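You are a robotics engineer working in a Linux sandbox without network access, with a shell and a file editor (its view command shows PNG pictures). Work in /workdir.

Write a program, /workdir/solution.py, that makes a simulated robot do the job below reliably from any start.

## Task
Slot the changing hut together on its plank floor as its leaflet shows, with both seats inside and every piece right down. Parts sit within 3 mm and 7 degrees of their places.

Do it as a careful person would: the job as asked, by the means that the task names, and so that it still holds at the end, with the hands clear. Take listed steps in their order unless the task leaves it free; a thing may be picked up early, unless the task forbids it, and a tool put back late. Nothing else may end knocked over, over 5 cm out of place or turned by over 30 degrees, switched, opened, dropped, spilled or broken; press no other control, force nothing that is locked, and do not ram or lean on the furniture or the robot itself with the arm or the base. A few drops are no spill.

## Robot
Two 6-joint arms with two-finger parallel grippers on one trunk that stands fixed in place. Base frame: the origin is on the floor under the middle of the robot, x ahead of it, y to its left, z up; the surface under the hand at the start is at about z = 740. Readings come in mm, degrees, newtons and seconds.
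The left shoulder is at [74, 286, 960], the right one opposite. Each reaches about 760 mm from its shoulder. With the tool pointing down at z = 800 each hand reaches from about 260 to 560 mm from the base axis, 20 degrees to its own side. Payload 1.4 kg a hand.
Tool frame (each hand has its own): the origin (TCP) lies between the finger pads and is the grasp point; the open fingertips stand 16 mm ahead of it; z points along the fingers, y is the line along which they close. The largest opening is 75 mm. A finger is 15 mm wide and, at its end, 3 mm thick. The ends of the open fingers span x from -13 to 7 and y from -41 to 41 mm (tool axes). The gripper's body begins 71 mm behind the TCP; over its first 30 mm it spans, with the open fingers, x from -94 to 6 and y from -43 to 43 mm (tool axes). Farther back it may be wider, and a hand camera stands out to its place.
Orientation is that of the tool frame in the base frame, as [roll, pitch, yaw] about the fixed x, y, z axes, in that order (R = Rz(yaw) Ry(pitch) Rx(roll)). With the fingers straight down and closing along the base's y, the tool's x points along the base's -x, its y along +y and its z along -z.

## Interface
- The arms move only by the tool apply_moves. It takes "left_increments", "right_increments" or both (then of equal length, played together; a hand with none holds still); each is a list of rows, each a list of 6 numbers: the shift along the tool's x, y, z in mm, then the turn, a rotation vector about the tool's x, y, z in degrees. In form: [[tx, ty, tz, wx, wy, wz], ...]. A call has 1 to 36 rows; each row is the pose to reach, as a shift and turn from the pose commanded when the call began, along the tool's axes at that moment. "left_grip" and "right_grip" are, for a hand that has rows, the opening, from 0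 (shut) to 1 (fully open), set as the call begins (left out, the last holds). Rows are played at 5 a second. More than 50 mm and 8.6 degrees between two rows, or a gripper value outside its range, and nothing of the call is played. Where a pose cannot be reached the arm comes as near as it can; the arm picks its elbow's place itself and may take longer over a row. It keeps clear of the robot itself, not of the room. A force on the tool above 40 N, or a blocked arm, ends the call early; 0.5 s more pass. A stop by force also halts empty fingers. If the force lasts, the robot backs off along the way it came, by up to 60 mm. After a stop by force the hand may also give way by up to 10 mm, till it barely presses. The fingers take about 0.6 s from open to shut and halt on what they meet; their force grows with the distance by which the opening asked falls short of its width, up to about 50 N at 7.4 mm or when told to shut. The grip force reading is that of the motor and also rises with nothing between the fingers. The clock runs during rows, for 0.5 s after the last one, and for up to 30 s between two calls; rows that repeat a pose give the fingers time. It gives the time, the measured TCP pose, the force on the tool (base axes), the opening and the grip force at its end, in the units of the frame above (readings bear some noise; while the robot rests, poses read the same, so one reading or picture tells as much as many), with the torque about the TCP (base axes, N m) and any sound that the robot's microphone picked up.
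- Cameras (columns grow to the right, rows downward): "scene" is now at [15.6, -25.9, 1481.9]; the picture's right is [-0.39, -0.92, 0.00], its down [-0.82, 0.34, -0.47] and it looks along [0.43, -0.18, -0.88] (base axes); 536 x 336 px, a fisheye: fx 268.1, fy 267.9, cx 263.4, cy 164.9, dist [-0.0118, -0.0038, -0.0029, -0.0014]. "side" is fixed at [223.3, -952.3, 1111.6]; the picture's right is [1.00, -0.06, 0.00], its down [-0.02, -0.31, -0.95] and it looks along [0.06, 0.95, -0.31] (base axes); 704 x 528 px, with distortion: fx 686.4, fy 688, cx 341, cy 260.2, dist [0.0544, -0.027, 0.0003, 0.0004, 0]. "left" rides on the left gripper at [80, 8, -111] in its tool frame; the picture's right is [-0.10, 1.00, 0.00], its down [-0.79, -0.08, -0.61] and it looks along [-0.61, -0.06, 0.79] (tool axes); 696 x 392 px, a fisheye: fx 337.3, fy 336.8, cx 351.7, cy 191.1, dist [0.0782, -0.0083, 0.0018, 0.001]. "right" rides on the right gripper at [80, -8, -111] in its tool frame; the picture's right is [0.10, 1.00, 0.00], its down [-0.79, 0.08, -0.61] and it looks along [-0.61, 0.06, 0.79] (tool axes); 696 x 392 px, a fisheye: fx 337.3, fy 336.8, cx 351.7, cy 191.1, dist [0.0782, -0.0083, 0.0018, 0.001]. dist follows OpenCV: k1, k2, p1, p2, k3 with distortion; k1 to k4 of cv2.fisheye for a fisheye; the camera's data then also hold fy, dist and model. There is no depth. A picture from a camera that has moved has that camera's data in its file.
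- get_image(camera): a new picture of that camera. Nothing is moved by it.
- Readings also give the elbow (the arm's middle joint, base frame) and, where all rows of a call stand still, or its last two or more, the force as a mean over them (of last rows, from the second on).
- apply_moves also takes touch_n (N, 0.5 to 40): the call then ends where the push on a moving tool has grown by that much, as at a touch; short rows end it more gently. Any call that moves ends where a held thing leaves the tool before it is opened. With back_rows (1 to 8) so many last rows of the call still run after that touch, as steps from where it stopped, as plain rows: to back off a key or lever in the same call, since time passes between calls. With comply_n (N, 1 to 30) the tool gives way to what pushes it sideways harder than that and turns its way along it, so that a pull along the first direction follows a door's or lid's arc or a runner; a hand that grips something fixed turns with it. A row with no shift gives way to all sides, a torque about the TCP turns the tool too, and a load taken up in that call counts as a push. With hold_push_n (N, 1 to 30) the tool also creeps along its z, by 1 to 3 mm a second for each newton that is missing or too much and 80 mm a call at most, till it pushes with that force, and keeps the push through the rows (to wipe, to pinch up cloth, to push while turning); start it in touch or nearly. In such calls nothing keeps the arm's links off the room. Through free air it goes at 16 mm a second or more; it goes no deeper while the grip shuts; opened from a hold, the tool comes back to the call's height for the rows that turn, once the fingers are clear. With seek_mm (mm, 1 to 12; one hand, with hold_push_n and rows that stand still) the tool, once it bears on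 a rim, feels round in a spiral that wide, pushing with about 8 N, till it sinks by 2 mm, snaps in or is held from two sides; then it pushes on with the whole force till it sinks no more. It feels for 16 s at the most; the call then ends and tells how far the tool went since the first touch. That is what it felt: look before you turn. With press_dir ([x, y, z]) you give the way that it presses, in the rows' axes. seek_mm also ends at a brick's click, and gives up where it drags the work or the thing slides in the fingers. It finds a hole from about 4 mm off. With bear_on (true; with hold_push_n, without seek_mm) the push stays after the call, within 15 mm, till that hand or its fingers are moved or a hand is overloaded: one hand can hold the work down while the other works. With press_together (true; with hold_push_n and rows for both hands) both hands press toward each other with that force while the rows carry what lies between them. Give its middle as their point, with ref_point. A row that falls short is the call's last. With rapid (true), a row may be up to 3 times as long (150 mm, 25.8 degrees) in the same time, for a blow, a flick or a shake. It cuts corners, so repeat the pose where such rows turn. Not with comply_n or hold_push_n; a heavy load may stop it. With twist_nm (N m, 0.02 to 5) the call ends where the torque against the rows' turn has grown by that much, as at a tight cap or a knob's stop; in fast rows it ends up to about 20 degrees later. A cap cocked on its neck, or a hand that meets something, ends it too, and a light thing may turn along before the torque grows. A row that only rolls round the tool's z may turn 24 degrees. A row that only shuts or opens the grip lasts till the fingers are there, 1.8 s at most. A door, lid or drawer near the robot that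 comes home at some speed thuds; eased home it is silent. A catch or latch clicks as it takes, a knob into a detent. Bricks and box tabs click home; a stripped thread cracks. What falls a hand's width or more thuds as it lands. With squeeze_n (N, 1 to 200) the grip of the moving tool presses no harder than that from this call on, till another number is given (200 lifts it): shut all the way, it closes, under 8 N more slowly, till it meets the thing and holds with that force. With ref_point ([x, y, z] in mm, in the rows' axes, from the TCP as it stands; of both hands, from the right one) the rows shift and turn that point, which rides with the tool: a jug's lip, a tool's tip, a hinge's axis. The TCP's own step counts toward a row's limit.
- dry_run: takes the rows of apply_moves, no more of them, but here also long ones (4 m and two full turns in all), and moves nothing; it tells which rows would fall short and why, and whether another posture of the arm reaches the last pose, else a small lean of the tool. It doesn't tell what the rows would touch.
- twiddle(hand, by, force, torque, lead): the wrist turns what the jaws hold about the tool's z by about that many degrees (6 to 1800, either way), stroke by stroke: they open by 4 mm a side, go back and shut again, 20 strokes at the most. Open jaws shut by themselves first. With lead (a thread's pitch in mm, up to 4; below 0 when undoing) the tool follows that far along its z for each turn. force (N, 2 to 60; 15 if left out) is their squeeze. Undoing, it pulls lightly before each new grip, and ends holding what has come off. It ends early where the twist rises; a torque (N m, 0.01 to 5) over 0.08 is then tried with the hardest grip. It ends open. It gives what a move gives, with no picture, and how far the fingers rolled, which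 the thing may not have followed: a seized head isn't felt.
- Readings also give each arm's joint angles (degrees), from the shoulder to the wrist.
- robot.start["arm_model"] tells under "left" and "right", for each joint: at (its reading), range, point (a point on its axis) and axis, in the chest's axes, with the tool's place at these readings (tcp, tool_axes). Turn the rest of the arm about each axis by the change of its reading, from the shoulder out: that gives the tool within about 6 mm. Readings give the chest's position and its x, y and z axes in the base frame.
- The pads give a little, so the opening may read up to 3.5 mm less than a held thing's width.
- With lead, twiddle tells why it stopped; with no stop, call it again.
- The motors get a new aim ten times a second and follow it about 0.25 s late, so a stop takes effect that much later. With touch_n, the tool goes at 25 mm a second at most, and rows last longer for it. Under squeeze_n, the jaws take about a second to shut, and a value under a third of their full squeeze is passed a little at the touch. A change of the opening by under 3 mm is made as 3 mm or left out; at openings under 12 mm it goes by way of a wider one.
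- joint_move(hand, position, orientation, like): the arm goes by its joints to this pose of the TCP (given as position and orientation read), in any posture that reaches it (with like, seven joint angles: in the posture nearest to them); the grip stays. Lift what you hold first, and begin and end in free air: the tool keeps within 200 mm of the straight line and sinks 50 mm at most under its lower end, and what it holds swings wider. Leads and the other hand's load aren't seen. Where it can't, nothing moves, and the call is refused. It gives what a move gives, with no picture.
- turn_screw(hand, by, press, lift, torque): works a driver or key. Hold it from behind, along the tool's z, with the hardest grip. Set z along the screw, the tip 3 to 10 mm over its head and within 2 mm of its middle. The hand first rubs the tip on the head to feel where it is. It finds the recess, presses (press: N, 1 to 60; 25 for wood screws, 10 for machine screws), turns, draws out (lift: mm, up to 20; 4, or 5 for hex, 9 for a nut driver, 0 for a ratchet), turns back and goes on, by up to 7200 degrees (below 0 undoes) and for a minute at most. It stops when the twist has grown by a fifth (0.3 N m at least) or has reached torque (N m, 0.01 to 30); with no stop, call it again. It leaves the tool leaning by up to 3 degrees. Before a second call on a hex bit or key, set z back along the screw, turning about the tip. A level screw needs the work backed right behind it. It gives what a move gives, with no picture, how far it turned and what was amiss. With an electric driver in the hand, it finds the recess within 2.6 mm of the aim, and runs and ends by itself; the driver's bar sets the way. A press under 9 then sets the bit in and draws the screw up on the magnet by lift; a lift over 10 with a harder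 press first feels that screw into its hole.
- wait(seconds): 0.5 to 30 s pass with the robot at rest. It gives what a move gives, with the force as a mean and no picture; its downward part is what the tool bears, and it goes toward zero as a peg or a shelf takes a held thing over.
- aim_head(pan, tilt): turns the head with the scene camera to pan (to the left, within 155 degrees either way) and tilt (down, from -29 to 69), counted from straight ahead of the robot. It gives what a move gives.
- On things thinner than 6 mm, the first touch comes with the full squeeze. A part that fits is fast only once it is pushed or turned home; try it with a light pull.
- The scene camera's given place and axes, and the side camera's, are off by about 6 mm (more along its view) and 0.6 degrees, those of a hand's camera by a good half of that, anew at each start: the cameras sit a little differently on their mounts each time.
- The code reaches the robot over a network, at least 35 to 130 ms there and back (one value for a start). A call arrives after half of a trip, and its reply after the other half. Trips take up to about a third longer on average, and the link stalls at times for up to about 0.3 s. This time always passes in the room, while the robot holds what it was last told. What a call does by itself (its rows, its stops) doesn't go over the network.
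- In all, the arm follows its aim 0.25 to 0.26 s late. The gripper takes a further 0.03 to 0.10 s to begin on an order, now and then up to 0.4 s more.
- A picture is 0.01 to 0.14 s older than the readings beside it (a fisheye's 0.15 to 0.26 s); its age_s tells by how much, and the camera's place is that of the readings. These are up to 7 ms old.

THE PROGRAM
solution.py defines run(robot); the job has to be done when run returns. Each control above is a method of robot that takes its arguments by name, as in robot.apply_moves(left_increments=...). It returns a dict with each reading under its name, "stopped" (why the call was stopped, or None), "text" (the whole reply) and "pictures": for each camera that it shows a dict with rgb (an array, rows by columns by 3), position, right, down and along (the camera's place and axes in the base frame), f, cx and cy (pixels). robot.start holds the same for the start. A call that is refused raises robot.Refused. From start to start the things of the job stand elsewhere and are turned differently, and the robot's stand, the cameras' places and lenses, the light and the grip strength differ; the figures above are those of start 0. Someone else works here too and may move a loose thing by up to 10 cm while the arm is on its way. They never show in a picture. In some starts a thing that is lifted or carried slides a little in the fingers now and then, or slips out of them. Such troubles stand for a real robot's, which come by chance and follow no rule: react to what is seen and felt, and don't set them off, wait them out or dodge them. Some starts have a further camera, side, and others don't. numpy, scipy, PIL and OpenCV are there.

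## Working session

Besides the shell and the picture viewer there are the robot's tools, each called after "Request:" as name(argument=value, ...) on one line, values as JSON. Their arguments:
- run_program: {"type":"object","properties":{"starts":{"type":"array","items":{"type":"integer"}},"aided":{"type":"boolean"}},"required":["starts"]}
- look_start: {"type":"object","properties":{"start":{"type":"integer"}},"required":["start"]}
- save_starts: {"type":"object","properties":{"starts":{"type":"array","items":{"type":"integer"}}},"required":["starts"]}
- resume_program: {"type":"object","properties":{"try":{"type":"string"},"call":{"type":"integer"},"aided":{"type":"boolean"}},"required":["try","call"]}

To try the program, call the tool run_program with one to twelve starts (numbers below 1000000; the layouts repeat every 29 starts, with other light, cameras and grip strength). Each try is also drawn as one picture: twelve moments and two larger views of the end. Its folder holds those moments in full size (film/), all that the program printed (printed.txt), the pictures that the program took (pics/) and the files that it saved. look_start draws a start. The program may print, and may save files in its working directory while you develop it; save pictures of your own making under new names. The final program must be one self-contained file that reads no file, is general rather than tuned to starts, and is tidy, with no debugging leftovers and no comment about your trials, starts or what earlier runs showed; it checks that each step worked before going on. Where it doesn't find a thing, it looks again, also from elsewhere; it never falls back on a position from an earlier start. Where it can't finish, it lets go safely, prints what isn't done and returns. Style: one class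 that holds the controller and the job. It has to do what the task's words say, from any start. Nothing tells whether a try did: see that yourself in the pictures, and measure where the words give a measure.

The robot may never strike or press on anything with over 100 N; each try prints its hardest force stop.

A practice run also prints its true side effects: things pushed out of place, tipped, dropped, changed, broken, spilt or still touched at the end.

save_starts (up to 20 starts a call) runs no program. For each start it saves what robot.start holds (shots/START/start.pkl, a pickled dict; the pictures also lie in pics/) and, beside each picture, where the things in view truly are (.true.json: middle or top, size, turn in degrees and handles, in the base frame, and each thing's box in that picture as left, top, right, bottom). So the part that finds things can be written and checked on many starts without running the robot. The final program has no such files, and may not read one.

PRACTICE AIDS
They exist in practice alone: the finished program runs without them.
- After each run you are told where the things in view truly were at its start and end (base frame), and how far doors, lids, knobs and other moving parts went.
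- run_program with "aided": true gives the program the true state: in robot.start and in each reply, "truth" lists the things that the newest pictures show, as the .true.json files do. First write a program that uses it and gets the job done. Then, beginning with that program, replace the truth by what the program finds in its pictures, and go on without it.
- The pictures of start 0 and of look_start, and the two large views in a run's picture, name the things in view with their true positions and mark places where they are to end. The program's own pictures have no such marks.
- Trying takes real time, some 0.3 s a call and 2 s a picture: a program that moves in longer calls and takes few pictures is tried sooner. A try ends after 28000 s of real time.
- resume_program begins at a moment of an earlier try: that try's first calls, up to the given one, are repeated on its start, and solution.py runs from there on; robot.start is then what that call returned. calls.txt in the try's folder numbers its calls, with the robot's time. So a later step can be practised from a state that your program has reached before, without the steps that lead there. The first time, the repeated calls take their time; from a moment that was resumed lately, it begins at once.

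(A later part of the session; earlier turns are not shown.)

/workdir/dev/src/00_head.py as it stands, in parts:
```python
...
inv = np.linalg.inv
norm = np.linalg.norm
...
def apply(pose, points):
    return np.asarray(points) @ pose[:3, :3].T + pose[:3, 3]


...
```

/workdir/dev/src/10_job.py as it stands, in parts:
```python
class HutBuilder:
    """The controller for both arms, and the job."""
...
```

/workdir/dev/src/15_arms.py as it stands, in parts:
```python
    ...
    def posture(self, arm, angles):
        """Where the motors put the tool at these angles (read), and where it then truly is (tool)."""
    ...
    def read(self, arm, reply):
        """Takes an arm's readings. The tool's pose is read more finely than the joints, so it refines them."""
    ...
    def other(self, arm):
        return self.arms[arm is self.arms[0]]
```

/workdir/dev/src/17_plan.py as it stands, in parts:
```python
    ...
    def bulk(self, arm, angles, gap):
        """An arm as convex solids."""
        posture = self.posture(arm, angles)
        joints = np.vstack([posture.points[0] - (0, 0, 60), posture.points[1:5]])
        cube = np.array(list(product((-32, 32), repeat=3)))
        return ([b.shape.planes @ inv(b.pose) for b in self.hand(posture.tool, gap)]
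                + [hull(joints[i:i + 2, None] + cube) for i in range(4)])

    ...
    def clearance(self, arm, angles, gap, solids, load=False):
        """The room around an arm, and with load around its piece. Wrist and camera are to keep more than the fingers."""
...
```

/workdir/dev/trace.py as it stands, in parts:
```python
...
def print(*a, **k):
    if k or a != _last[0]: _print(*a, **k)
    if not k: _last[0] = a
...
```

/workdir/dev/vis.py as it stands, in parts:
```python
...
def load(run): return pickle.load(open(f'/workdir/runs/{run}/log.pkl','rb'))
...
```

Request:
run_program(starts=[54,32,29,44,41,49,31,36])

```text
start 54: the program ran to its end; ended at 928 s after 380 calls; force stops 0; side effects: hut front is still touched; picture: runs/014_start54/film.png
truly, at the start (base frame, mm): cabin seat middle [287.0, -145.0, 760.0], turned 93.0 degrees; cabin seat middle [266.0, -336.0, 760.0], turned -91.0 degrees; striped gable middle [470.0, 140.0, 809.0], turned 0.0 degrees; striped gable middle [470.0, 190.0, 809.0], turned 0.0 degrees; striped gable middle [470.0, 240.0, 809.0], turned 0.0 degrees; plain cabin wall middle [525.0, -275.0, 787.0], turned -90.0 degrees; doorway wall middle [478.0, -275.0, 787.0], turned -90.0 degrees; pink cabin door middle [355.0, 140.0, 783.0], turned 0.0 degrees; purple cabin door middle [355.0, 190.0, 783.0], turned 0.0 degrees; picket fence middle [275.0, 150.0, 772.0], turned -90.0 degrees; picket fence middle [275.0, 240.0, 772.0], turned -90.0 degrees; cabin roof middle [372.0, -275.0, 776.0], turned -90.0 degrees; pennant flag middle [355.0, 275.0, 779.0], turned 90.0 degrees; plank floor middle [410.0, -30.0, 754.0], turned -90.0 degrees; hut work board middle [390.0, -30.0, 750.0], turned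 -90.0 degrees
truly, at the end (base frame, mm): cabin seat middle [460.0, 6.0, 765.0], turned 89.0 degrees; cabin seat middle [460.0, -64.0, 765.0], turned 89.0 degrees; striped gable middle [441.0, -100.0, 811.0], turned 0.0 degrees; striped gable middle [441.0, -30.0, 811.0], turned 0.0 degrees; striped gable middle [441.0, 40.0, 811.0], turned 0.0 degrees; plain cabin wall middle [481.0, -30.0, 800.0], turned -90.0 degrees; doorway wall middle [290.0, -383.0, 1002.0], turned 162.0 degrees; pink cabin door middle [355.0, 140.0, 783.0], turned 0.0 degrees; purple cabin door middle [355.0, 190.0, 783.0], turned 0.0 degrees; picket fence middle [275.0, 150.0, 772.0], turned -90.0 degrees; picket fence middle [275.0, 240.0, 772.0], turned -90.0 degrees; cabin roof middle [372.0, -275.0, 776.0], turned -90.0 degrees; pennant flag middle [355.0, 276.0, 778.0], turned 90.0 degrees; tower staircase middle [525.0, -550.0, 775.0], turned -90.0 degrees; slide tower middle [525.0, -630.0, 781.0], turned -90.0 degrees
The gable: it does not sit right.
FAILED gable
The doorway wall: the left arm stopped short (out of reach).
FAILED doorway wall
Not done: doorway wall, purple door, pink door, fence, fence, roof, flag (the doorway wall would not go in).

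start 32: the program crashed; ended at 543 s after 199 calls; force stops 0; side effects: hut front is still touched; picture: runs/014_start32/film.png
truly, at the start (base frame, mm): cabin seat middle [336.0, -223.0, 760.0], turned -64.0 degrees; cabin seat middle [343.0, -365.0, 760.0], turned 106.0 degrees; striped gable middle [570.0, 140.0, 809.0], turned 0.0 degrees; striped gable middle [570.0, 190.0, 809.0], turned 0.0 degrees; striped gable middle [570.0, 240.0, 809.0], turned 0.0 degrees; plain cabin wall middle [625.0, -275.0, 787.0], turned -90.0 degrees; doorway wall middle [578.0, -275.0, 787.0], turned -90.0 degrees; pink cabin door middle [455.0, 140.0, 783.0], turned 0.0 degrees; purple cabin door middle [455.0, 190.0, 783.0], turned 0.0 degrees; picket fence middle [375.0, 150.0, 772.0], turned -90.0 degrees; picket fence middle [375.0, 240.0, 772.0], turned -90.0 degrees; cabin roof middle [472.0, -275.0, 776.0], turned -90.0 degrees; pennant flag middle [455.0, 275.0, 779.0], turned 90.0 degrees; plank floor middle [510.0, -30.0, 754.0], turned -90.0 degrees; hut work board middle [490.0, -30.0, 750.0], turned -90.0 degrees
truly, at the end (base frame, mm): cabin seat middle [556.0, 3.0, 765.0], turned 89.0 degrees; cabin seat middle [555.0, -67.0, 765.0], turned 89.0 degrees; striped gable middle [534.0, -102.0, 811.0], turned 0.0 degrees; striped gable middle [535.0, -31.0, 811.0], turned -1.0 degrees; striped gable middle [536.0, 38.0, 811.0], turned 0.0 degrees; plain cabin wall middle [575.0, -31.0, 800.0], turned -90.0 degrees; doorway wall middle [570.0, -277.0, 809.0], turned -91.0 degrees; pink cabin door middle [452.0, 139.0, 783.0], turned -1.0 degrees; purple cabin door middle [453.0, 189.0, 783.0], turned -1.0 degrees; picket fence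 middle [372.0, 150.0, 772.0], turned -91.0 degrees; picket fence middle [374.0, 240.0, 772.0], turned -91.0 degrees; cabin roof middle [463.0, -276.0, 776.0], turned -91.0 degrees; pennant flag middle [454.0, 275.0, 778.0], turned 89.0 degrees; tower staircase middle [625.0, -550.0, 775.0], turned -90.0 degrees; plank floor middle [505.0, -31.0, 754.0], turned -91.0 degrees; hut work board middle [485.0, -32.0, 750.0], turned -91.0 degrees
The doorway wall: the fingers missed it.
Traceback (most recent call last):
  File "solution.py", line 1435, in run
    (globals().get("dev_run") or _dev_build)(b)
    ~~~~~~~~~~~~~~~~~~~~~~~~~~~~~~~~~~~~~~~~^^^
  File "solution.py", line 1426, in _dev_build
    b.build()
    ~~~~~~~^^
  File "solution.py", line 406, in build
    self.install(todo[0])
    ~~~~~~~~~~~~^^^^^^^^^
  File "solution.py", line 1421, in go
    try: install(part); _say("DONE", part.name, round(_T.t - t))
         ~~~~~~~^^^^^^
  File "solution.py", line 445, in install
    self.put(move)
    ~~~~~~~~^^^^^^
  File "solution.py", line 514, in put
    self.travel(arm, self.solve(arm, self.hover(part, goal), move.postures[1], arm.hold)[0])
    ~~~~~~~~~~~^^^^^^^^^^^^^^^^^^^^^^^^^^^^^^^^^^^^^^^^^^^^^^^^^^^^^^^^^^^^^^^^^^^^^^^^^^^^^
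  File "solution.py", line 748, in travel
    self.follow(mover, path, 28)
    ~~~~~~~~~~~^^^^^^^^^^^^^^^^^
  File "solution.py", line 709, in follow
    self.play(arm, rows + [rows[-1], path[-1]])
    ~~~~~~~~~^^^^^^^^^^^^^^^^^^^^^^^^^^^^^^^^^^
  File "solution.py", line 676, in play
    reply = self.robot.apply_moves(**{arm.name + "_increments": rows}, **options)
  File "solution.py", line 1355, in call
    r = getattr(s.r, name)(**k); s.n += 1
Refused: row 6 steps farther than a row can; nothing moved

start 29: the program ran to its end; ended at 564 s after 222 calls; force stops 0; side effects: hut back is still touched; picture: runs/014_start29/film.png
truly, at the start (base frame, mm): cabin seat middle [229.0, -201.0, 760.0], turned -138.0 degrees; cabin seat middle [215.0, -405.0, 760.0], turned -90.0 degrees; striped gable middle [420.0, 40.0, 809.0], turned 0.0 degrees; striped gable middle [420.0, 90.0, 809.0], turned 0.0 degrees; striped gable middle [420.0, 140.0, 809.0], turned 0.0 degrees; plain cabin wall middle [475.0, -375.0, 787.0], turned -90.0 degrees; doorway wall middle [428.0, -375.0, 787.0], turned -90.0 degrees; pink cabin door middle [305.0, 40.0, 783.0], turned 0.0 degrees; purple cabin door middle [305.0, 90.0, 783.0], turned 0.0 degrees; picket fence middle [225.0, 50.0, 772.0], turned -90.0 degrees; picket fence middle [225.0, 140.0, 772.0], turned -90.0 degrees; cabin roof middle [322.0, -375.0, 776.0], turned -90.0 degrees; pennant flag middle [305.0, 175.0, 779.0], turned 90.0 degrees; plank floor middle [360.0, -130.0, 754.0], turned -90.0 degrees; hut work board middle [340.0, -130.0, 750.0], turned -90.0 degrees; changing hut leaflet middle [660.0, -63.0, 873.0], turned -83.0 degrees
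truly, at the end (base frame, mm): cabin seat middle [410.0, -95.0, 765.0], turned -91.0 degrees; cabin seat middle [410.0, -165.0, 765.0], turned -90.0 degrees; striped gable middle [389.0, -200.0, 811.0], turned 0.0 degrees; striped gable middle [389.0, -130.0, 811.0], turned 0.0 degrees; striped gable middle [389.0, -60.0, 811.0], turned 0.0 degrees; plain cabin wall middle [429.0, -129.0, 801.0], turned -90.0 degrees; doorway wall middle [428.0, -375.0, 787.0], turned -90.0 degrees; pink cabin door middle [305.0, 40.0, 783.0], turned 0.0 degrees; purple cabin door middle [305.0, 90.0, 783.0], turned 0.0 degrees; picket fence middle [225.0, 50.0, 772.0], turned -90.0 degrees; picket fence middle [225.0, 140.0, 772.0], turned -90.0 degrees; cabin roof middle [322.0, -375.0, 776.0], turned -90.0 degrees; pennant flag middle [305.0, 176.0, 778.0], turned 90.0 degrees; plank floor middle [360.0, -130.0, 754.0], turned -90.0 degrees; hut work board middle [340.0, -130.0, 750.0], turned -90.0 degrees; changing hut leaflet middle [660.0, -63.0, 873.0], turned -83.0 degrees
The plain wall: the left arm stopped short (out of reach).
FAILED plain wall
Not done: plain wall, doorway wall, purple door, pink door, fence, fence, roof, flag (the plain wall would not go in).

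start 44: the program ran to its end; ended at 180 s after 58 calls; force stops 0; side effects: hut seat1 is still touched; picture: runs/014_start44/film.png
truly, at the start (base frame, mm): cabin seat middle [216.0, -116.0, 760.0], turned 113.0 degrees; cabin seat middle [190.0, -243.0, 760.0], turned 16.0 degrees; striped gable middle [420.0, 190.0, 809.0], turned 0.0 degrees; striped gable middle [420.0, 240.0, 809.0], turned 0.0 degrees; striped gable middle [420.0, 290.0, 809.0], turned 0.0 degrees; plain cabin wall middle [475.0, -225.0, 787.0], turned -90.0 degrees; doorway wall middle [428.0, -225.0, 787.0], turned -90.0 degrees; pink cabin door middle [305.0, 190.0, 783.0], turned 0.0 degrees; purple cabin door middle [305.0, 240.0, 783.0], turned 0.0 degrees; picket fence middle [225.0, 200.0, 772.0], turned -90.0 degrees; picket fence middle [225.0, 290.0, 772.0], turned -90.0 degrees; cabin roof middle [322.0, -225.0, 776.0], turned -90.0 degrees; pennant flag middle [305.0, 325.0, 779.0], turned 90.0 degrees; plank floor middle [360.0, 20.0, 754.0], turned -90.0 degrees; hut work board middle [340.0, 20.0, 750.0], turned -90.0 degrees; changing hut leaflet middle [630.0, -30.0, 873.0], turned -85.0 degrees
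truly, at the end (base frame, mm): cabin seat middle [410.0, 55.0, 765.0], turned 90.0 degrees; cabin seat middle [310.0, 398.0, 1034.0], turned 20.0 degrees; striped gable middle [420.0, 190.0, 809.0], turned 0.0 degrees; striped gable middle [420.0, 240.0, 809.0], turned 0.0 degrees; striped gable middle [420.0, 290.0, 809.0], turned 0.0 degrees; plain cabin wall middle [475.0, -225.0, 787.0], turned -90.0 degrees; doorway wall middle [428.0, -225.0, 787.0], turned -90.0 degrees; pink cabin door middle [305.0, 190.0, 783.0], turned 0.0 degrees; purple cabin door middle [305.0, 240.0, 783.0], turned 0.0 degrees; picket fence middle [225.0, 200.0, 772.0], turned -90.0 degrees; picket fence middle [225.0, 290.0, 772.0], turned -90.0 degrees; cabin roof middle [322.0, -225.0, 776.0], turned -90.0 degrees; pennant flag middle [305.0, 326.0, 779.0], turned 90.0 degrees; tower staircase middle [475.0, -500.0, 775.0], turned -90.0 degrees; slide tower middle [475.0, -580.0, 781.0], turned -90.0 degrees; striped lifebuoy middle [425.0, -645.0, 746.0], turned -90.0 degrees
The seat: the left arm has no clear way.
FAILED seat
Not done: seat, gable, gable, gable, plain wall, doorway wall, purple door, pink door, fence, fence, roof, flag (the seat would not go in).

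start 41: the program crashed; ended at 1657 s after 672 calls; force stops 0; side effects: none; picture: runs/014_start41/film.png
truly, at the start (base frame, mm): cabin seat middle [311.0, -274.0, 760.0], turned 98.0 degrees; cabin seat middle [316.0, -347.0, 760.0], turned -156.0 degrees; striped gable middle [520.0, 140.0, 809.0], turned 0.0 degrees; striped gable middle [520.0, 190.0, 809.0], turned 0.0 degrees; striped gable middle [520.0, 240.0, 809.0], turned 0.0 degrees; plain cabin wall middle [575.0, -275.0, 787.0], turned -90.0 degrees; doorway wall middle [528.0, -275.0, 787.0], turned -90.0 degrees; pink cabin door middle [405.0, 140.0, 783.0], turned 0.0 degrees; purple cabin door middle [405.0, 190.0, 783.0], turned 0.0 degrees; picket fence middle [325.0, 150.0, 772.0], turned -90.0 degrees; picket fence middle [325.0, 240.0, 772.0], turned -90.0 degrees; cabin roof middle [422.0, -275.0, 776.0], turned -90.0 degrees; pennant flag middle [405.0, 275.0, 779.0], turned 90.0 degrees; plank floor middle [460.0, -30.0, 754.0], turned -90.0 degrees; hut work board middle [440.0, -30.0, 750.0], turned -90.0 degrees
truly, at the end (base frame, mm): cabin seat middle [514.0, 6.0, 765.0], turned 89.0 degrees; cabin seat middle [514.0, -64.0, 765.0], turned 90.0 degrees; striped gable middle [494.0, -98.0, 811.0], turned 0.0 degrees; striped gable middle [494.0, -28.0, 811.0], turned 0.0 degrees; striped gable middle [494.0, 42.0, 811.0], turned 0.0 degrees; plain cabin wall middle [534.0, -28.0, 800.0], turned -90.0 degrees; doorway wall middle [454.0, -28.0, 800.0], turned -90.0 degrees; pink cabin door middle [434.0, 24.0, 785.0], turned 0.0 degrees; purple cabin door middle [433.0, -82.0, 785.0], turned 0.0 degrees; picket fence middle [381.0, -101.0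, 774.0], turned -90.0 degrees; picket fence middle [382.0, 43.0, 774.0], turned -90.0 degrees; cabin roof middle [494.0, -26.0, 858.0], turned 90.0 degrees; pennant flag middle [405.0, 277.0, 778.0], turned 90.0 degrees; plank floor middle [464.0, -29.0, 754.0], turned -90.0 degrees; hut work board middle [441.0, -30.0, 750.0], turned -90.0 degrees; changing hut leaflet middle [768.0, -74.0, 873.0], turned -105.0 degrees
The gable: it does not sit right.
FAILED gable
The roof: it does not sit right.
Traceback (most recent call last):
  File "solution.py", line 1435, in run
    (globals().get("dev_run") or _dev_build)(b)
    ~~~~~~~~~~~~~~~~~~~~~~~~~~~~~~~~~~~~~~~~^^^
  File "solution.py", line 1426, in _dev_build
    b.build()
    ~~~~~~~^^
  File "solution.py", line 406, in build
    self.install(todo[0])
    ~~~~~~~~~~~~^^^^^^^^^
  File "solution.py", line 1421, in go
    try: install(part); _say("DONE", part.name, round(_T.t - t))
         ~~~~~~~^^^^^^
  File "solution.py", line 444, in install
    self.pick(move)
    ~~~~~~~~~^^^^^^
  File "solution.py", line 464, in pick
    self.travel(arm, move.postures[4])
    ~~~~~~~~~~~^^^^^^^^^^^^^^^^^^^^^^^
  File "solution.py", line 748, in travel
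    self.follow(mover, path, 28)
    ~~~~~~~~~~~^^^^^^^^^^^^^^^^^
  File "solution.py", line 709, in follow
    self.play(arm, rows + [rows[-1], path[-1]])
    ~~~~~~~~~^^^^^^^^^^^^^^^^^^^^^^^^^^^^^^^^^^
  File "solution.py", line 676, in play
    reply = self.robot.apply_moves(**{arm.name + "_increments": rows}, **options)
  File "solution.py", line 1355, in call
    r = getattr(s.r, name)(**k); s.n += 1
Refused: row 3 steps farther than a row can; nothing moved

start 49: the program ran to its end; ended at 1173 s after 464 calls; force stops 0; side effects: none; picture: runs/014_start49/film.png
truly, at the start (base frame, mm): cabin seat middle [311.0, -287.0, 760.0], turned 20.0 degrees; cabin seat middle [316.0, -386.0, 760.0], turned -58.0 degrees; striped gable middle [520.0, 90.0, 809.0], turned 0.0 degrees; striped gable middle [520.0, 140.0, 809.0], turned 0.0 degrees; striped gable middle [520.0, 190.0, 809.0], turned 0.0 degrees; plain cabin wall middle [575.0, -325.0, 787.0], turned -90.0 degrees; doorway wall middle [528.0, -325.0, 787.0], turned -90.0 degrees; pink cabin door middle [405.0, 90.0, 783.0], turned 0.0 degrees; purple cabin door middle [405.0, 140.0, 783.0], turned 0.0 degrees; picket fence middle [325.0, 100.0, 772.0], turned -90.0 degrees; picket fence middle [325.0, 190.0, 772.0], turned -90.0 degrees; cabin roof middle [422.0, -325.0, 776.0], turned -90.0 degrees; pennant flag middle [405.0, 225.0, 779.0], turned 90.0 degrees; plank floor middle [460.0, -80.0, 754.0], turned -90.0 degrees; hut work board middle [440.0, -80.0, 750.0], turned -90.0 degrees; changing hut leaflet middle [736.0, -82.0, 873.0], turned -94.0 degrees
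truly, at the end (base frame, mm): cabin seat middle [509.0, -46.0, 765.0], turned 90.0 degrees; cabin seat middle [509.0, -115.0, 765.0], turned -90.0 degrees; striped gable middle [489.0, -149.0, 811.0], turned 0.0 degrees; striped gable middle [489.0, -80.0, 811.0], turned 0.0 degrees; striped gable middle [489.0, -10.0, 811.0], turned 0.0 degrees; plain cabin wall middle [529.0, -80.0, 800.0], turned -90.0 degrees; doorway wall middle [448.0, -79.0, 800.0], turned -90.0 degrees; pink cabin door middle [429.0, -27.0, 785.0], turned 0.0 degrees; purple cabin door middle [428.0, -133.0, 785.0], turned 0.0 degrees; picket fence middle [376.0, -152.0, 774.0], turned -90.0 degrees; picket fence middle [376.0, -8.0, 774.0], turned -90.0 degrees; cabin roof middle [489.0, -78.0, 858.0], turned -90.0 degrees; pennant flag middle [603.0, -121.0, 742.0], turned -153.0 degrees; tower staircase middle [575.0, -600.0, 775.0], turned -90.0 degrees; plank floor middle [459.0, -80.0, 754.0], turned -90.0 degrees
The flag: it does not sit right.
The flag: the fingers missed it.
FAILED flag
The hut is built.

start 31: the program ran to its end; ended at 1556 s after 640 calls; force stops 0; side effects: none; picture: runs/014_start31/film.png
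truly, at the start (base frame, mm): cabin seat middle [234.0, -241.0, 760.0], turned 50.0 degrees; cabin seat middle [267.0, -335.0, 760.0], turned 66.0 degrees; striped gable middle [470.0, 90.0, 809.0], turned 0.0 degrees; striped gable middle [470.0, 140.0, 809.0], turned 0.0 degrees; striped gable middle [470.0, 190.0, 809.0], turned 0.0 degrees; plain cabin wall middle [525.0, -325.0, 787.0], turned -90.0 degrees; doorway wall middle [478.0, -325.0, 787.0], turned -90.0 degrees; pink cabin door middle [355.0, 90.0, 783.0], turned 0.0 degrees; purple cabin door middle [355.0, 140.0, 783.0], turned 0.0 degrees; picket fence middle [275.0, 100.0, 772.0], turned -90.0 degrees; picket fence middle [275.0, 190.0, 772.0], turned -90.0 degrees; cabin roof middle [372.0, -325.0, 776.0], turned -90.0 degrees; pennant flag middle [355.0, 225.0, 779.0], turned 90.0 degrees; plank floor middle [410.0, -80.0, 754.0], turned -90.0 degrees; hut work board middle [390.0, -80.0, 750.0], turned -90.0 degrees; changing hut leaflet middle [713.0, -168.0, 873.0], turned -93.0 degrees
truly, at the end (base frame, mm): cabin seat middle [461.0, -114.0, 765.0], turned -90.0 degrees; cabin seat middle [461.0, -43.0, 765.0], turned 89.0 degrees; striped gable middle [441.0, -148.0, 811.0], turned 0.0 degrees; striped gable middle [441.0, -79.0, 811.0], turned 0.0 degrees; striped gable middle [441.0, -8.0, 811.0], turned 0.0 degrees; plain cabin wall middle [481.0, -78.0, 800.0], turned -90.0 degrees; doorway wall middle [401.0, -78.0, 800.0], turned -90.0 degrees; pink cabin door middle [380.0, -25.0, 785.0], turned 0.0 degrees; purple cabin door middle [380.0, -131.0, 785.0], turned 0.0 degrees; picket fence middle [328.0, -150.0, 774.0], turned -90.0 degrees; picket fence middle [328.0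, -7.0, 774.0], turned -90.0 degrees; cabin roof middle [441.0, -80.0, 858.0], turned 90.0 degrees; pennant flag middle [443.0, -93.0, 906.0], turned -94.0 degrees; tower staircase middle [525.0, -600.0, 775.0], turned -90.0 degrees; plank floor middle [411.0, -79.0, 754.0], turned -90.0 degrees
The gable: it does not sit right.
FAILED gable
The flag: it does not sit right.
The hut is built.

start 36: the program ran to its end; ended at 800 s after 297 calls; force stops 0; side effects: hut fence1 is still touched; picture: runs/014_start36/film.png
truly, at the start (base frame, mm): cabin seat middle [222.0, -304.0, 760.0], turned 101.0 degrees; cabin seat middle [168.0, -404.0, 754.0], turned -85.0 degrees; striped gable middle [420.0, 140.0, 809.0], turned 0.0 degrees; striped gable middle [420.0, 190.0, 809.0], turned 0.0 degrees; striped gable middle [420.0, 240.0, 809.0], turned 0.0 degrees; plain cabin wall middle [475.0, -275.0, 787.0], turned -90.0 degrees; doorway wall middle [428.0, -275.0, 787.0], turned -90.0 degrees; pink cabin door middle [305.0, 140.0, 783.0], turned 0.0 degrees; purple cabin door middle [305.0, 190.0, 783.0], turned 0.0 degrees; picket fence middle [225.0, 150.0, 772.0], turned -90.0 degrees; picket fence middle [225.0, 240.0, 772.0], turned -90.0 degrees; cabin roof middle [322.0, -275.0, 776.0], turned -90.0 degrees; pennant flag middle [305.0, 275.0, 779.0], turned 90.0 degrees; hut work board middle [340.0, -30.0, 750.0], turned -90.0 degrees; plank floor middle [360.0, -30.0, 754.0], turned -90.0 degrees; changing hut leaflet middle [675.0, 30.0, 873.0], turned -79.0 degrees
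truly, at the end (base frame, mm): cabin seat middle [410.0, 6.0, 765.0], turned -90.0 degrees; cabin seat middle [168.0, -404.0, 754.0], turned -85.0 degrees; striped gable middle [390.0, -100.0, 811.0], turned 0.0 degrees; striped gable middle [390.0, -30.0, 811.0], turned 0.0 degrees; striped gable middle [390.0, 40.0, 811.0], turned 0.0 degrees; plain cabin wall middle [430.0, -30.0, 800.0], turned -90.0 degrees; doorway wall middle [350.0, -30.0, 800.0], turned -90.0 degrees; pink cabin door middle [329.0, 23.0, 785.0], turned 0.0 degrees; purple cabin door middle [329.0, -83.0, 785.0], turned 0.0 degrees; picket fence middle [277.0, -102.0, 774.0], turned -90.0 degrees; picket fence middle [300.0, 388.0, 1026.0], turned 17.0 degrees; cabin roof middle [348.0, -258.0, 776.0], turned -90.0 degrees; pennant flag middle [305.0, 276.0, 778.0], turned 90.0 degrees; tower staircase middle [475.0, -550.0, 775.0], turned -90.0 degrees; slide tower middle [475.0, -630.0, 781.0], turned -90.0 degrees; striped lifebuoy middle [425.0, -695.0, 746.0], turned -90.0 degrees
The seat: no hand can take it to its place.
FAILED seat
The fence: the right arm stopped short (out of reach).
FAILED fence
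Not done: fence, roof, flag (the fence would not go in).
```

```bash
cd /workdir; cat > dev/sum.py <<'E'
# sum.py NNN: one line per piece for each run of a batch
import sys,glob,re
for d in sorted(glob.glob(f'/workdir/runs/{sys.argv[1]}_start*')):
    if len(sys.argv)>2 and d.split('start')[1] not in sys.argv[2:]: continue
    out=[];cur='';last=None
    for l in open(d+'/trace.txt'):
        t=l[l.index(']')+1:].strip()
        if t.startswith('PLAN'): w=t.split(); cur+=' '+('r' if ' right ' in t else 'l')+('' if 'final=True' in t else '*'); name=w[2]
        elif t.startswith('shake') and 'togoal' in t: cur+='s'
        elif t.startswith('TROUBLE'):
            m=t.split(': ',1)[1][-22:]
            cur+='!' if m==last else f'[{m}]'; last=m
        elif t.startswith(('DONE','FAILED')):
            cur=re.sub(r'( [lr]\*?s*!)\1+',r'\1..',cur)
            out.append(('' if t[0]=='D' else 'FAIL ')+t.split()[1][:5]+cur); cur='';last=None
    print(d.split('/')[-1],'|'.join(out),'|',cur[:80])
E
python dev/sum.py 014; for s in 54 29 36; do grep -m2 '!!' runs/014_start$s/trace.txt | cut -c1-220; done
```

```text
014_start29 seat rssss|seat rs|gable rs|gable rs|gable ls|FAIL plain rsss[d short (out of reach)] r!!!!!!!!! | 
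014_start31 seat rss|seat rsssss|gable rs|gable ls|FAIL gable ls[it does not sit right] r!..|plain rsssss|doorw rsss|purpl rs|pink rsss|fence rs|fence ls|roof rs|flag ls[it does not sit right] r!.. rs! r!.. r | 
014_start32 seat rs|seat rs|gable ls|gable ls|gable ls|plain rsssss |  r[the fingers missed it] r! r
014_start36 seat rss|FAIL seat[n take it to its place]!!!!!!!!!|gable ls|gable ls|gable ls|plain rsss|doorw rsss|purpl ls|pink rs|fence ls|FAIL fence l[d short (out of reach)]!!!!!!!!! | 
014_start41 seat rsss|seat rsss|gable ls|FAIL gable ls[it does not sit right] r!..|gable ls|plain rsssss|doorw rsss|purpl ls|pink rs|fence rs|fence ls |  rsssss[it does not sit right] rssss! rssss! rssss! rssss! rssss! rssss! r
014_start44 seat ls|FAIL seat l*[t arm has no clear way]!!!!!!!!! | 
014_start49 seat rs|seat rsss|gable rs|gable ls|gable ls|plain rsssssssssss|doorw rsss|purpl rs|pink rs|fence rs|fence ls|roof rss|FAIL flag ls[it does not sit right] r[the fingers missed it] r!.. l! r!.. | 
014_start54 seat rs|seat rssss|FAIL gable ls[it does not sit right] r!.. rs! r!..|gable ls|gable ls|plain rsssss|FAIL doorw r[d short (out of reach)]!!!!!!!!! | 
[  803|1449]   !! 331 None ['left hand out of reach, approached as far as the arm can: row 15 (row 15: the arm would meet the other arm; short by 22.0 mm and 2.0 degrees)']
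[  815|1472]   !! 336 None ['left hand out of reach, approached as far as the arm can: row 15 (row 15: the arm would meet the other arm; short by 20.0 mm and 2.0 degrees)']
[  412| 750]   !! 168 None ['left hand out of reach, approached as far as the arm can: row 3 (row 3: the arm would meet the other arm; short by 4.0 mm and 0.0 degrees)']
[  443| 797]   !! 179 None ['left hand out of reach, approached as far as the arm can: row 18 (row 18: the arm would meet the other arm; short by 28.0 mm and 3.0 degrees)']
[  661|2454]   !! 248 None ["right hand out of reach, approached as far as the arm can: row 17 (row 17: the arm would meet the robot's body; short by 21.0 mm and 2.0 degrees)"]
[  675|2481]   !! 253 None ["right hand out of reach, approached as far as the arm can: row 17 (row 17: the arm would meet the robot's body; short by 20.0 mm and 2.0 degrees)"]
```

```bash
cd /workdir; for s in 54 31 41; do grep -m1 -B4 'TROUBLE' runs/014_start$s/trace.txt | grep look | sed -E 's/^\[[^]]*\] +//; s/ +/ /g; s/\[ /[/g' | cut -c1-230; done; for s in 49 31; do awk '/PLAN.*flag/{n++} n==1' runs/014_start$s/trace.txt | sed -E 's/^\[[^]]*\] +//; s/ +/ /g; s/\[ /[/g' | grep -v route| cut -c1-230; done;  awk '/PLAN.*roof/{n++} n==1' runs/014_start41/trace.txt | sed -E 's/^\[[^]]*\] +//; s/ +/ /g; s/\[ /[/g' | grep -E "look|shake"| cut -c1-230
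```

```text
look#74 c89 r 0.99/447 [-0.1 0.2 0.1 -0.0 -0.0 -0.0] l 0.97/912 [-0.5 0.3 -0.0 -0.1 -0.1 -0.1] | 0.77/490 inhand [0.0 0.1 0.0 0.1 0.1 -0.2] togoal [0.5 0.0 0.3 -0.3 -0.2 0.1]
look#77 c93 r 0.98/457 [0.1 -0.1 0.5 -0.0 -0.0 -0.0] l 1.00/739 [-0.4 1.0 1.3 -0.2 0.0 -0.0] | 0.97/431 moved [0.0 0.5 -0.0 -2.9 0.1 -0.0] togoal [0.5 0.5 0.3 -3.2 -0.1 0.1]
look#110 c133 r 0.93/478 [0.0 0.1 -0.0 0.0 -0.0 -0.0] l 0.97/1034 [-0.5 0.4 -0.1 0.0 -0.0 -0.0] | 0.82/388 inhand [-0.0 0.0 -0.0 0.0 0.1 -0.1] togoal [0.1 0.1 0.6 -0.2 0.1 0.1]
look#113 c137 r 0.91/475 [0.1 0.1 0.0 0.1 -0.0 0.0] l 0.93/976 [0.4 -0.5 0.4 -0.1 0.0 -0.0] | 0.84/377 moved [-0.2 0.2 0.1 -5.6 -0.1 -0.2] togoal [0.0 0.2 0.7 -5.7 -0.0 -0.1]
look#99 c118 r 0.98/780 [0.1 0.2 0.0 0.0 0.0 -0.0] l 0.91/823 [-0.4 1.2 -0.3 -0.0 -0.1 -0.0] | 0.70/429 inhand [-0.2 0.0 0.1 -0.1 0.2 -0.1] togoal [-0.1 -0.4 0.8 -0.4 0.1 0.1]
look#102 c122 r 0.97/788 [-0.0 -0.0 -0.0 0.0 0.0 0.0] l 0.97/661 [-0.5 0.6 1.3 -0.0 0.0 -0.1] | 0.85/345 moved [0.0 1.1 -0.5 -4.9 -0.3 -0.1] togoal [0.0 0.2 0.5 -5.3 -0.2 -0.1]
PLAN c347 flag left final=True cost 2.0 w6 from [-55.0 292.7 23.4] y90 p46 r0 to [30.0 0.0 152.0] y-90 p50 r0 (0.4s)
look#296 c351 l 0.76/279 [-0.1 0.3 0.5 0.0 0.3 -0.3] | 0.98/46 moved [0.0 -0.3 0.2 -0.2 0.1 -0.0] togoal [-290.0 -84.7 -128.3 -6.4 -0.3 179.9]
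glide c353 e93 off [-2.1 0.3 -1.5] F [-4.1 1.9 -0.5]
shake c354 e92 off [-2.2 0.7 -3.7] F [0.6 1.2 -1.4]
shake c355 e92 off [0.2 -0.1 -1.0] F [0.9 -0.4 -0.8]
shut c356 gap 4.8
glide c357 e92 off [-0.2 0.9 -0.8] F [-2.1 0.9 -0.2] togoal [-291.2 -84.9 -105.1 -9.4 1.5 177.4]
vantage [-62.6 -44.1 240.9] y30 p40 r0 (1.6s)
look#307 c363 r 0.73/210 [-1.7 1.2 0.9 -0.1 0.0 -0.1] l 0.98/134 [5.1 -6.2 -3.7 -0.6 -0.1 0.5] | 0.87/69 inhand [-2.8 0.0 0.4 0.3 2.9 -0.2] togoal [-7.3 -5.1 30.2 0.4 2.9 0.5]
glide c364 e33 off [-2.1 0.7 8.3] F [-9.7 5.3 -1.4] togoal [-0.9 -1.8 26.3 0.4 0.2 0.0]
shake c365 e42 off [2.7 0.6 -1.5] F [1.3 -0.5 0.3] togoal [-0.7 2.9 -5.5 0.4 0.1 0.0]
look#310 c367 r 0.75/205 [-1.7 -2.6 1.4 -0.4 0.2 -0.1] l 0.97/86 [-0.3 1.0 0.2 -0.3 -0.3 -0.0] | 0.53/38 inhand [-3.8 -0.1 0.9 0.2 -1.1 -0.3] togoal [3.6 3.7 -3.0 0.2 -1.3 0.3]
glide c369 e46 off [0.5 -0.8 -3.4] F [4.9 -2.2 0.9]
look#313 c371 r 0.78/210 [1.4 1.4 -0.2 0.1 -0.2 0.1] l 0.98/124 [-0.9 0.0 0.4 0.2 0.1 0.2] | 0.06/89 moved [0.0 0.0 0.0 0.0 0.0 0.0] togoal [3.8 3.7 -2.9 0.2 -1.3 0.3]
TROUBLE <run_path>.Trouble: it does not sit right
PLAN c480 flag left final=True cost 0.7 w6 from [-55.0 292.7 23.4] y90 p26 r0 to [30.0 0.0 152.0] y-90 p30 r-0 (0.3s)
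look#413 c484 l 0.90/475 [0.6 -1.4 -1.0 0.1 0.0 -0.2] | 0.84/43 moved [-0.0 -0.2 0.1 -0.2 -0.0 0.0] togoal [-290.0 -84.8 -128.4 6.3 0.2 -179.9]
glide c486 e116 off [-3.2 0.7 -0.9] F [-2.2 1.7 0.1]
shake c487 e116 off [-0.1 -0.6 -1.1] F [0.1 -1.0 0.9]
shut c488 gap 4.6
glide c489 e114 off [-1.7 0.0 -2.1] F [1.6 -0.5 -0.9] togoal [-290.1 -86.6 -106.5 -6.0 0.2 179.9]
vantage [-133.2 -69.6 252.8] y-20 p40 r-0 (1.6s)
look#423 c495 r 0.93/352 [-0.2 0.5 1.3 0.2 0.2 -0.2] l 1.00/273 [0.8 -2.0 -1.4 -0.4 0.2 0.0] | 0.75/52 inhand [-2.9 0.1 -0.6 -0.1 3.2 0.1] togoal [-3.6 -2.4 28.4 0.7 3.3 0.5]
glide c496 e40 off [-0.4 0.3 -5.3] F [6.2 -3.4 1.8] togoal [-0.7 -0.5 12.7 -0.2 0.6 0.1]
shake c497 e47 off [-1.1 -0.4 3.5] F [6.0 -4.2 3.4] togoal [0.6 -1.1 -0.5 0.1 -0.3 -0.2]
look#426 c499 r 0.92/346 [-0.8 -1.2 0.1 -0.2 0.0 0.0] l 0.99/237 [-1.2 0.2 0.1 -0.1 -0.0 0.1] | 0.65/37 inhand [1.8 0.2 -1.4 -0.1 3.0 0.2] togoal [-2.5 -0.5 0.1 0.4 2.7 -0.2]
glide c501 e45 off [0.2 -0.5 -3.5] F [-0.2 0.4 0.0]
look#429 c503 r 0.95/346 [0.4 -0.1 0.2 -0.0 -0.1 0.0] l 1.00/222 [-0.0 -0.9 0.4 0.0 0.1 -0.0] | 0.99/76 moved [2.1 -0.6 -1.1 1.6 2.7 -0.4] togoal [-0.5 -0.7 -1.0 2.0 5.3 -0.6]
TROUBLE <run_path>.Trouble: it does not sit right
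look#401 c466 r 0.99/589 [0.4 0.1 -0.5 0.2 -0.1 0.1] | 0.95/295 moved [-1.2 0.1 0.3 -0.6 -0.2 0.0] togoal [246.3 -68.2 -82.0 -0.7 0.6 -179.9]
look#410 c476 l 0.92/398 [0.5 -0.4 -1.7 -0.2 0.5 -0.0] r 0.98/284 [0.3 -4.5 -1.0 -0.8 -0.4 -0.2] | 0.76/515 inhand [0.0 -0.1 0.4 0.1 0.9 0.1] togoal [1.9 -5.0 30.6 0.2 -0.2 -0.2]
shake c478 e67 off [-1.1 1.1 0.1] F [3.3 1.0 0.9] togoal [-1.3 -1.2 1.1 -0.1 0.2 0.1]
look#413 c480 l 0.89/379 [0.2 0.3 0.3 0.2 -0.3 0.2] r 0.98/413 [0.4 0.5 -0.5 0.0 0.1 -0.1] | 0.79/525 inhand [0.1 -0.0 -0.2 -0.0 0.0 0.0] togoal [-1.7 -0.6 1.9 -0.1 0.3 0.2]
shake c481 e67 off [-0.9 1.3 7.3] F [-2.0 -1.6 1.1] togoal [-1.9 -0.9 1.3 -0.0 0.5 0.0]
look#415 c483 l 0.93/381 [0.1 -0.0 -0.1 0.0 -0.0 -0.1] r 0.98/392 [0.6 -0.3 -0.1 -0.0 0.0 -0.1] | 0.78/532 inhand [-0.1 0.0 0.0 0.0 0.0 -0.0] togoal [-2.4 -1.2 1.6 0.0 0.6 0.1]
shake c484 e67 off [-1.0 2.9 7.5] F [0.1 -0.5 2.8] togoal [-3.6 -0.8 1.5 0.2 0.6 0.1]
look#417 c486 l 0.92/368 [-0.1 0.0 0.1 0.1 -0.0 0.1] r 0.98/402 [-0.1 -0.1 -0.1 0.0 0.1 0.0] | 0.77/522 inhand [-0.0 0.0 0.0 0.0 0.1 0.0] togoal [-3.6 -1.0 1.5 0.1 0.7 0.0]
shake c487 e68 off [-1.4 2.6 10.4] F [2.3 1.2 3.7] togoal [-3.5 -1.1 1.4 0.3 0.8 -0.0]
look#419 c489 l 0.92/372 [0.2 -0.0 -0.4 0.0 0.1 -0.0] r 0.98/400 [0.0 -0.0 -0.1 -0.0 -0.0 -0.1] | 0.79/523 inhand [0.1 -0.0 -0.1 0.0 -0.1 0.0] togoal [-3.3 -1.1 1.6 0.3 0.7 0.0]
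shake c490 e68 off [-0.7 2.7 13.5] F [3.7 1.0 4.8] togoal [-3.6 -0.4 1.5 0.3 0.8 0.0]
look#421 c492 l 0.91/368 [-0.0 0.0 0.6 0.0 -0.2 0.0] r 0.98/403 [0.3 -0.5 -0.2 -0.0 0.1 -0.0] | 0.78/526 inhand [0.0 0.0 0.1 0.0 -0.0 0.0] togoal [-3.9 -0.9 1.7 0.3 0.8 -0.0]
look#424 c496 l 0.91/361 [-0.1 0.1 0.4 -0.0 0.0 -0.0] r 0.99/344 [0.4 -0.8 0.7 0.1 -0.2 -0.1] | 0.80/578 moved [0.8 -1.0 0.5 0.5 -0.4 0.1] togoal [-2.7 -1.2 1.3 0.9 0.3 0.0]
```

```bash
cd /workdir; cat > /tmp/t.py <<'E'
import sys; sys.argv=['x']; __name__='m'
exec(open('/workdir/dev/vis.py').read())
for run,n in ('014_start54',331),('014_start29',168),('014_start29',179),('014_start36',248):
    L=load(run)
    b=HutBuilder(Record(start=L['start'])); b.base=b.beam.pose=L['end']['base']
    for e in L['log']:
        if e['kind']=='call' and e['n']==n:
            for a in b.arms: b.read(a,e['r'])
            P=[b.posture(a,a.angles) for a in b.arms]
            segs=[[np.linspace(x,y,20) for x,y in zip(list(p.points[2:5])+[apply(p.read,(0,0,-110))],list(p.points[3:5])+[p.read[:3,3],apply(p.read,(90,0,-120))])] for p in P]
            print(run,np.array([[norm(s[:,None]-t[None],axis=2).min() for t in segs[1]] for s in segs[0]]).round().tolist())
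            print('  ',[apply(inv(b.base),p.read[:3,3]) for p in P],[a.angles for a in b.arms],[round(float(b.clearance(a,a.angles,75,b.bulk(b.other(a),b.other(a).angles,40)))) for a in b.arms], 'cam',apply(inv(b.base)@P[1].read,(90,0,-120)))
E
python /tmp/t.py; python dev/vis.py 014_start49 307r:200,0,500,169 310r:200,0,500,169 307l:200,60,500,229 310l:200,60,500,229; grep -A7 -m1 "final=False" runs/014_start44/trace.txt | sed -E 's/^\[[^]]*\] +//; s/ +/ /g; s/\[ /[/g' | cut -c1-170; grep -m3 "route left.*None" runs/014_start44/trace.txt | cut -c1-150;  grep -A5 -m1 "PLAN.*doorway" runs/014_start32/trace.txt | sed -E 's/^\[[^]]*\] +//; s/ +/ /g; s/\[ /[/g' | cut -c1-190
```

```text
014_start54 [[196.0, 234.0, 297.0, 323.0], [128.0, 194.0, 249.0, 255.0], [126.0, 182.0, 180.0, 178.0], [168.0, 220.0, 248.0, 242.0]]
   [array([ 241.4,   52.8, 1035.3]), array([399.9, -10.1, 928.1])] [array([ 64.9,   6.3,  86.5,  84.9, 125.0,  82.9]), array([ 41.7,  42.4,  57.3,  73.8,  82.6, -45.8])] [17, 13] cam [ 396.8 -119.2 1031.0]
014_start29 [[165.0, 272.0, 323.0, 319.0], [128.0, 238.0, 275.0, 261.0], [128.0, 230.0, 197.0, 165.0], [192.0, 266.0, 271.0, 241.0]]
   [array([271.8, -56.8, 967.8]), array([ 429.5, -146.4,  879.2])] [array([ 69.2,  28.8,  73.5,  76.0, 129.4,  93.7]), array([ 20.6,  34.9,  81.0,  71.9,  99.4, 111.0])] [34, 25] cam [436.5 -34.3 978.6]
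014_start29 [[211.0, 300.0, 365.0, 372.0], [148.0, 234.0, 293.0, 299.0], [148.0, 209.0, 224.0, 164.0], [187.0, 246.0, 285.0, 262.0]]
   [array([ 295.3,  -20.3, 1009.6]), array([ 430.0, -156.6,  830.8])] [array([ 62.6,  25.7,  67.5,  83.5, 125.9,  85.8]), array([ 19.2,  37.2,  88.7,  61.5,  99.3, 109.8])] [59, 42] cam [437.3 -45.0 930.8]
014_start36 [[231.0, 172.0, 169.0, 200.0], [270.0, 209.0, 177.0, 214.0], [331.0, 269.0, 194.0, 254.0], [386.0, 312.0, 211.0, 288.0]]
   [array([272.6,  39.4, 813.9]), array([ 113.5,  -52.6, 1001.6])] [array([ 51.5,  24.3, 113.7,  33.7,  82.8, -34.8]), array([ 81.8,  -3.9, 102.4,  84.3, 110.2, 104.9])] [39, 45] cam [  -4.4   -8.2 1083.0]
PLAN c38 seat left final=False cost 2.0 w20 from [-170.3 -263.1 13.9] y16 p-20 r-0 to [-45.0 0.0 31.0] y-150 p-20 r0 (141.3s)
route left -> [-150.7 -257.0 70.2] y18 p-19 r-11 top 81 (0.2s)
look#34 c41 l 0.95/504 [-1.4 -0.0 2.6 -0.3 -0.0 0.2] | 0.98/57 moved [-0.1 0.4 0.8 0.0 -0.3 -0.5] togoal [-240.1 -165.7 -16.4 0.6 0.5 165.1]
glide c43 e28 off [2.7 0.3 -0.6] F [-0.3 0.5 0.4]
shake c44 e29 off [-0.3 2.7 -8.8] F [0.8 -0.3 -0.3]
shake c45 e27 off [0.7 1.2 -3.4] F [1.1 -3.1 -0.7]
shut c46 gap 19.2
glide c47 e28 off [-1.8 5.0 -10.2] F [0.2 -1.3 -1.2] togoal [-239.1 -159.6 -2.7 0.4 9.6 169.0]
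[  158| 363]   route left -> [-45.5  -0.3  58.2] y-150 p-19 r0 None (0.2s)
[  160| 365]   route left -> [-45.5  -0.3  58.2] y-150 p-19 r0 None (0.2s)
[  161| 367]   route left -> [-45.5  -0.3  58.2] y-150 p-19 r0 None (0.4s)
PLAN c164 doorway wall right final=True cost 2.5 w3 from [68.0 -275.0 53.0] y90 p30 r0 to [-10.0 -30.0 66.0] y90 p30 r0 (13.6s)
route right -> [67.7 -305.0 105.0] y93 p31 r-4 top 140 (0.2s)
look#141 c167 r 0.90/424 [-6.8 -7.4 2.3 0.7 -0.0 -0.9] | 0.86/333 moved [-0.1 -0.1 0.0 -0.1 -0.0 0.0] togoal [-245.1 -78.1 -13.0 -0.1 -0.0 0.0]
glide c169 e41 off [6.8 -9.5 22.0] F [-6.3 -1.3 4.7]
shake c170 e41 off [9.3 -8.9 22.4] F [0.7 -2.4 6.1]
shake c171 e39 off [12.9 -11.1 28.4] F [-6.9 -1.1 6.3]
```

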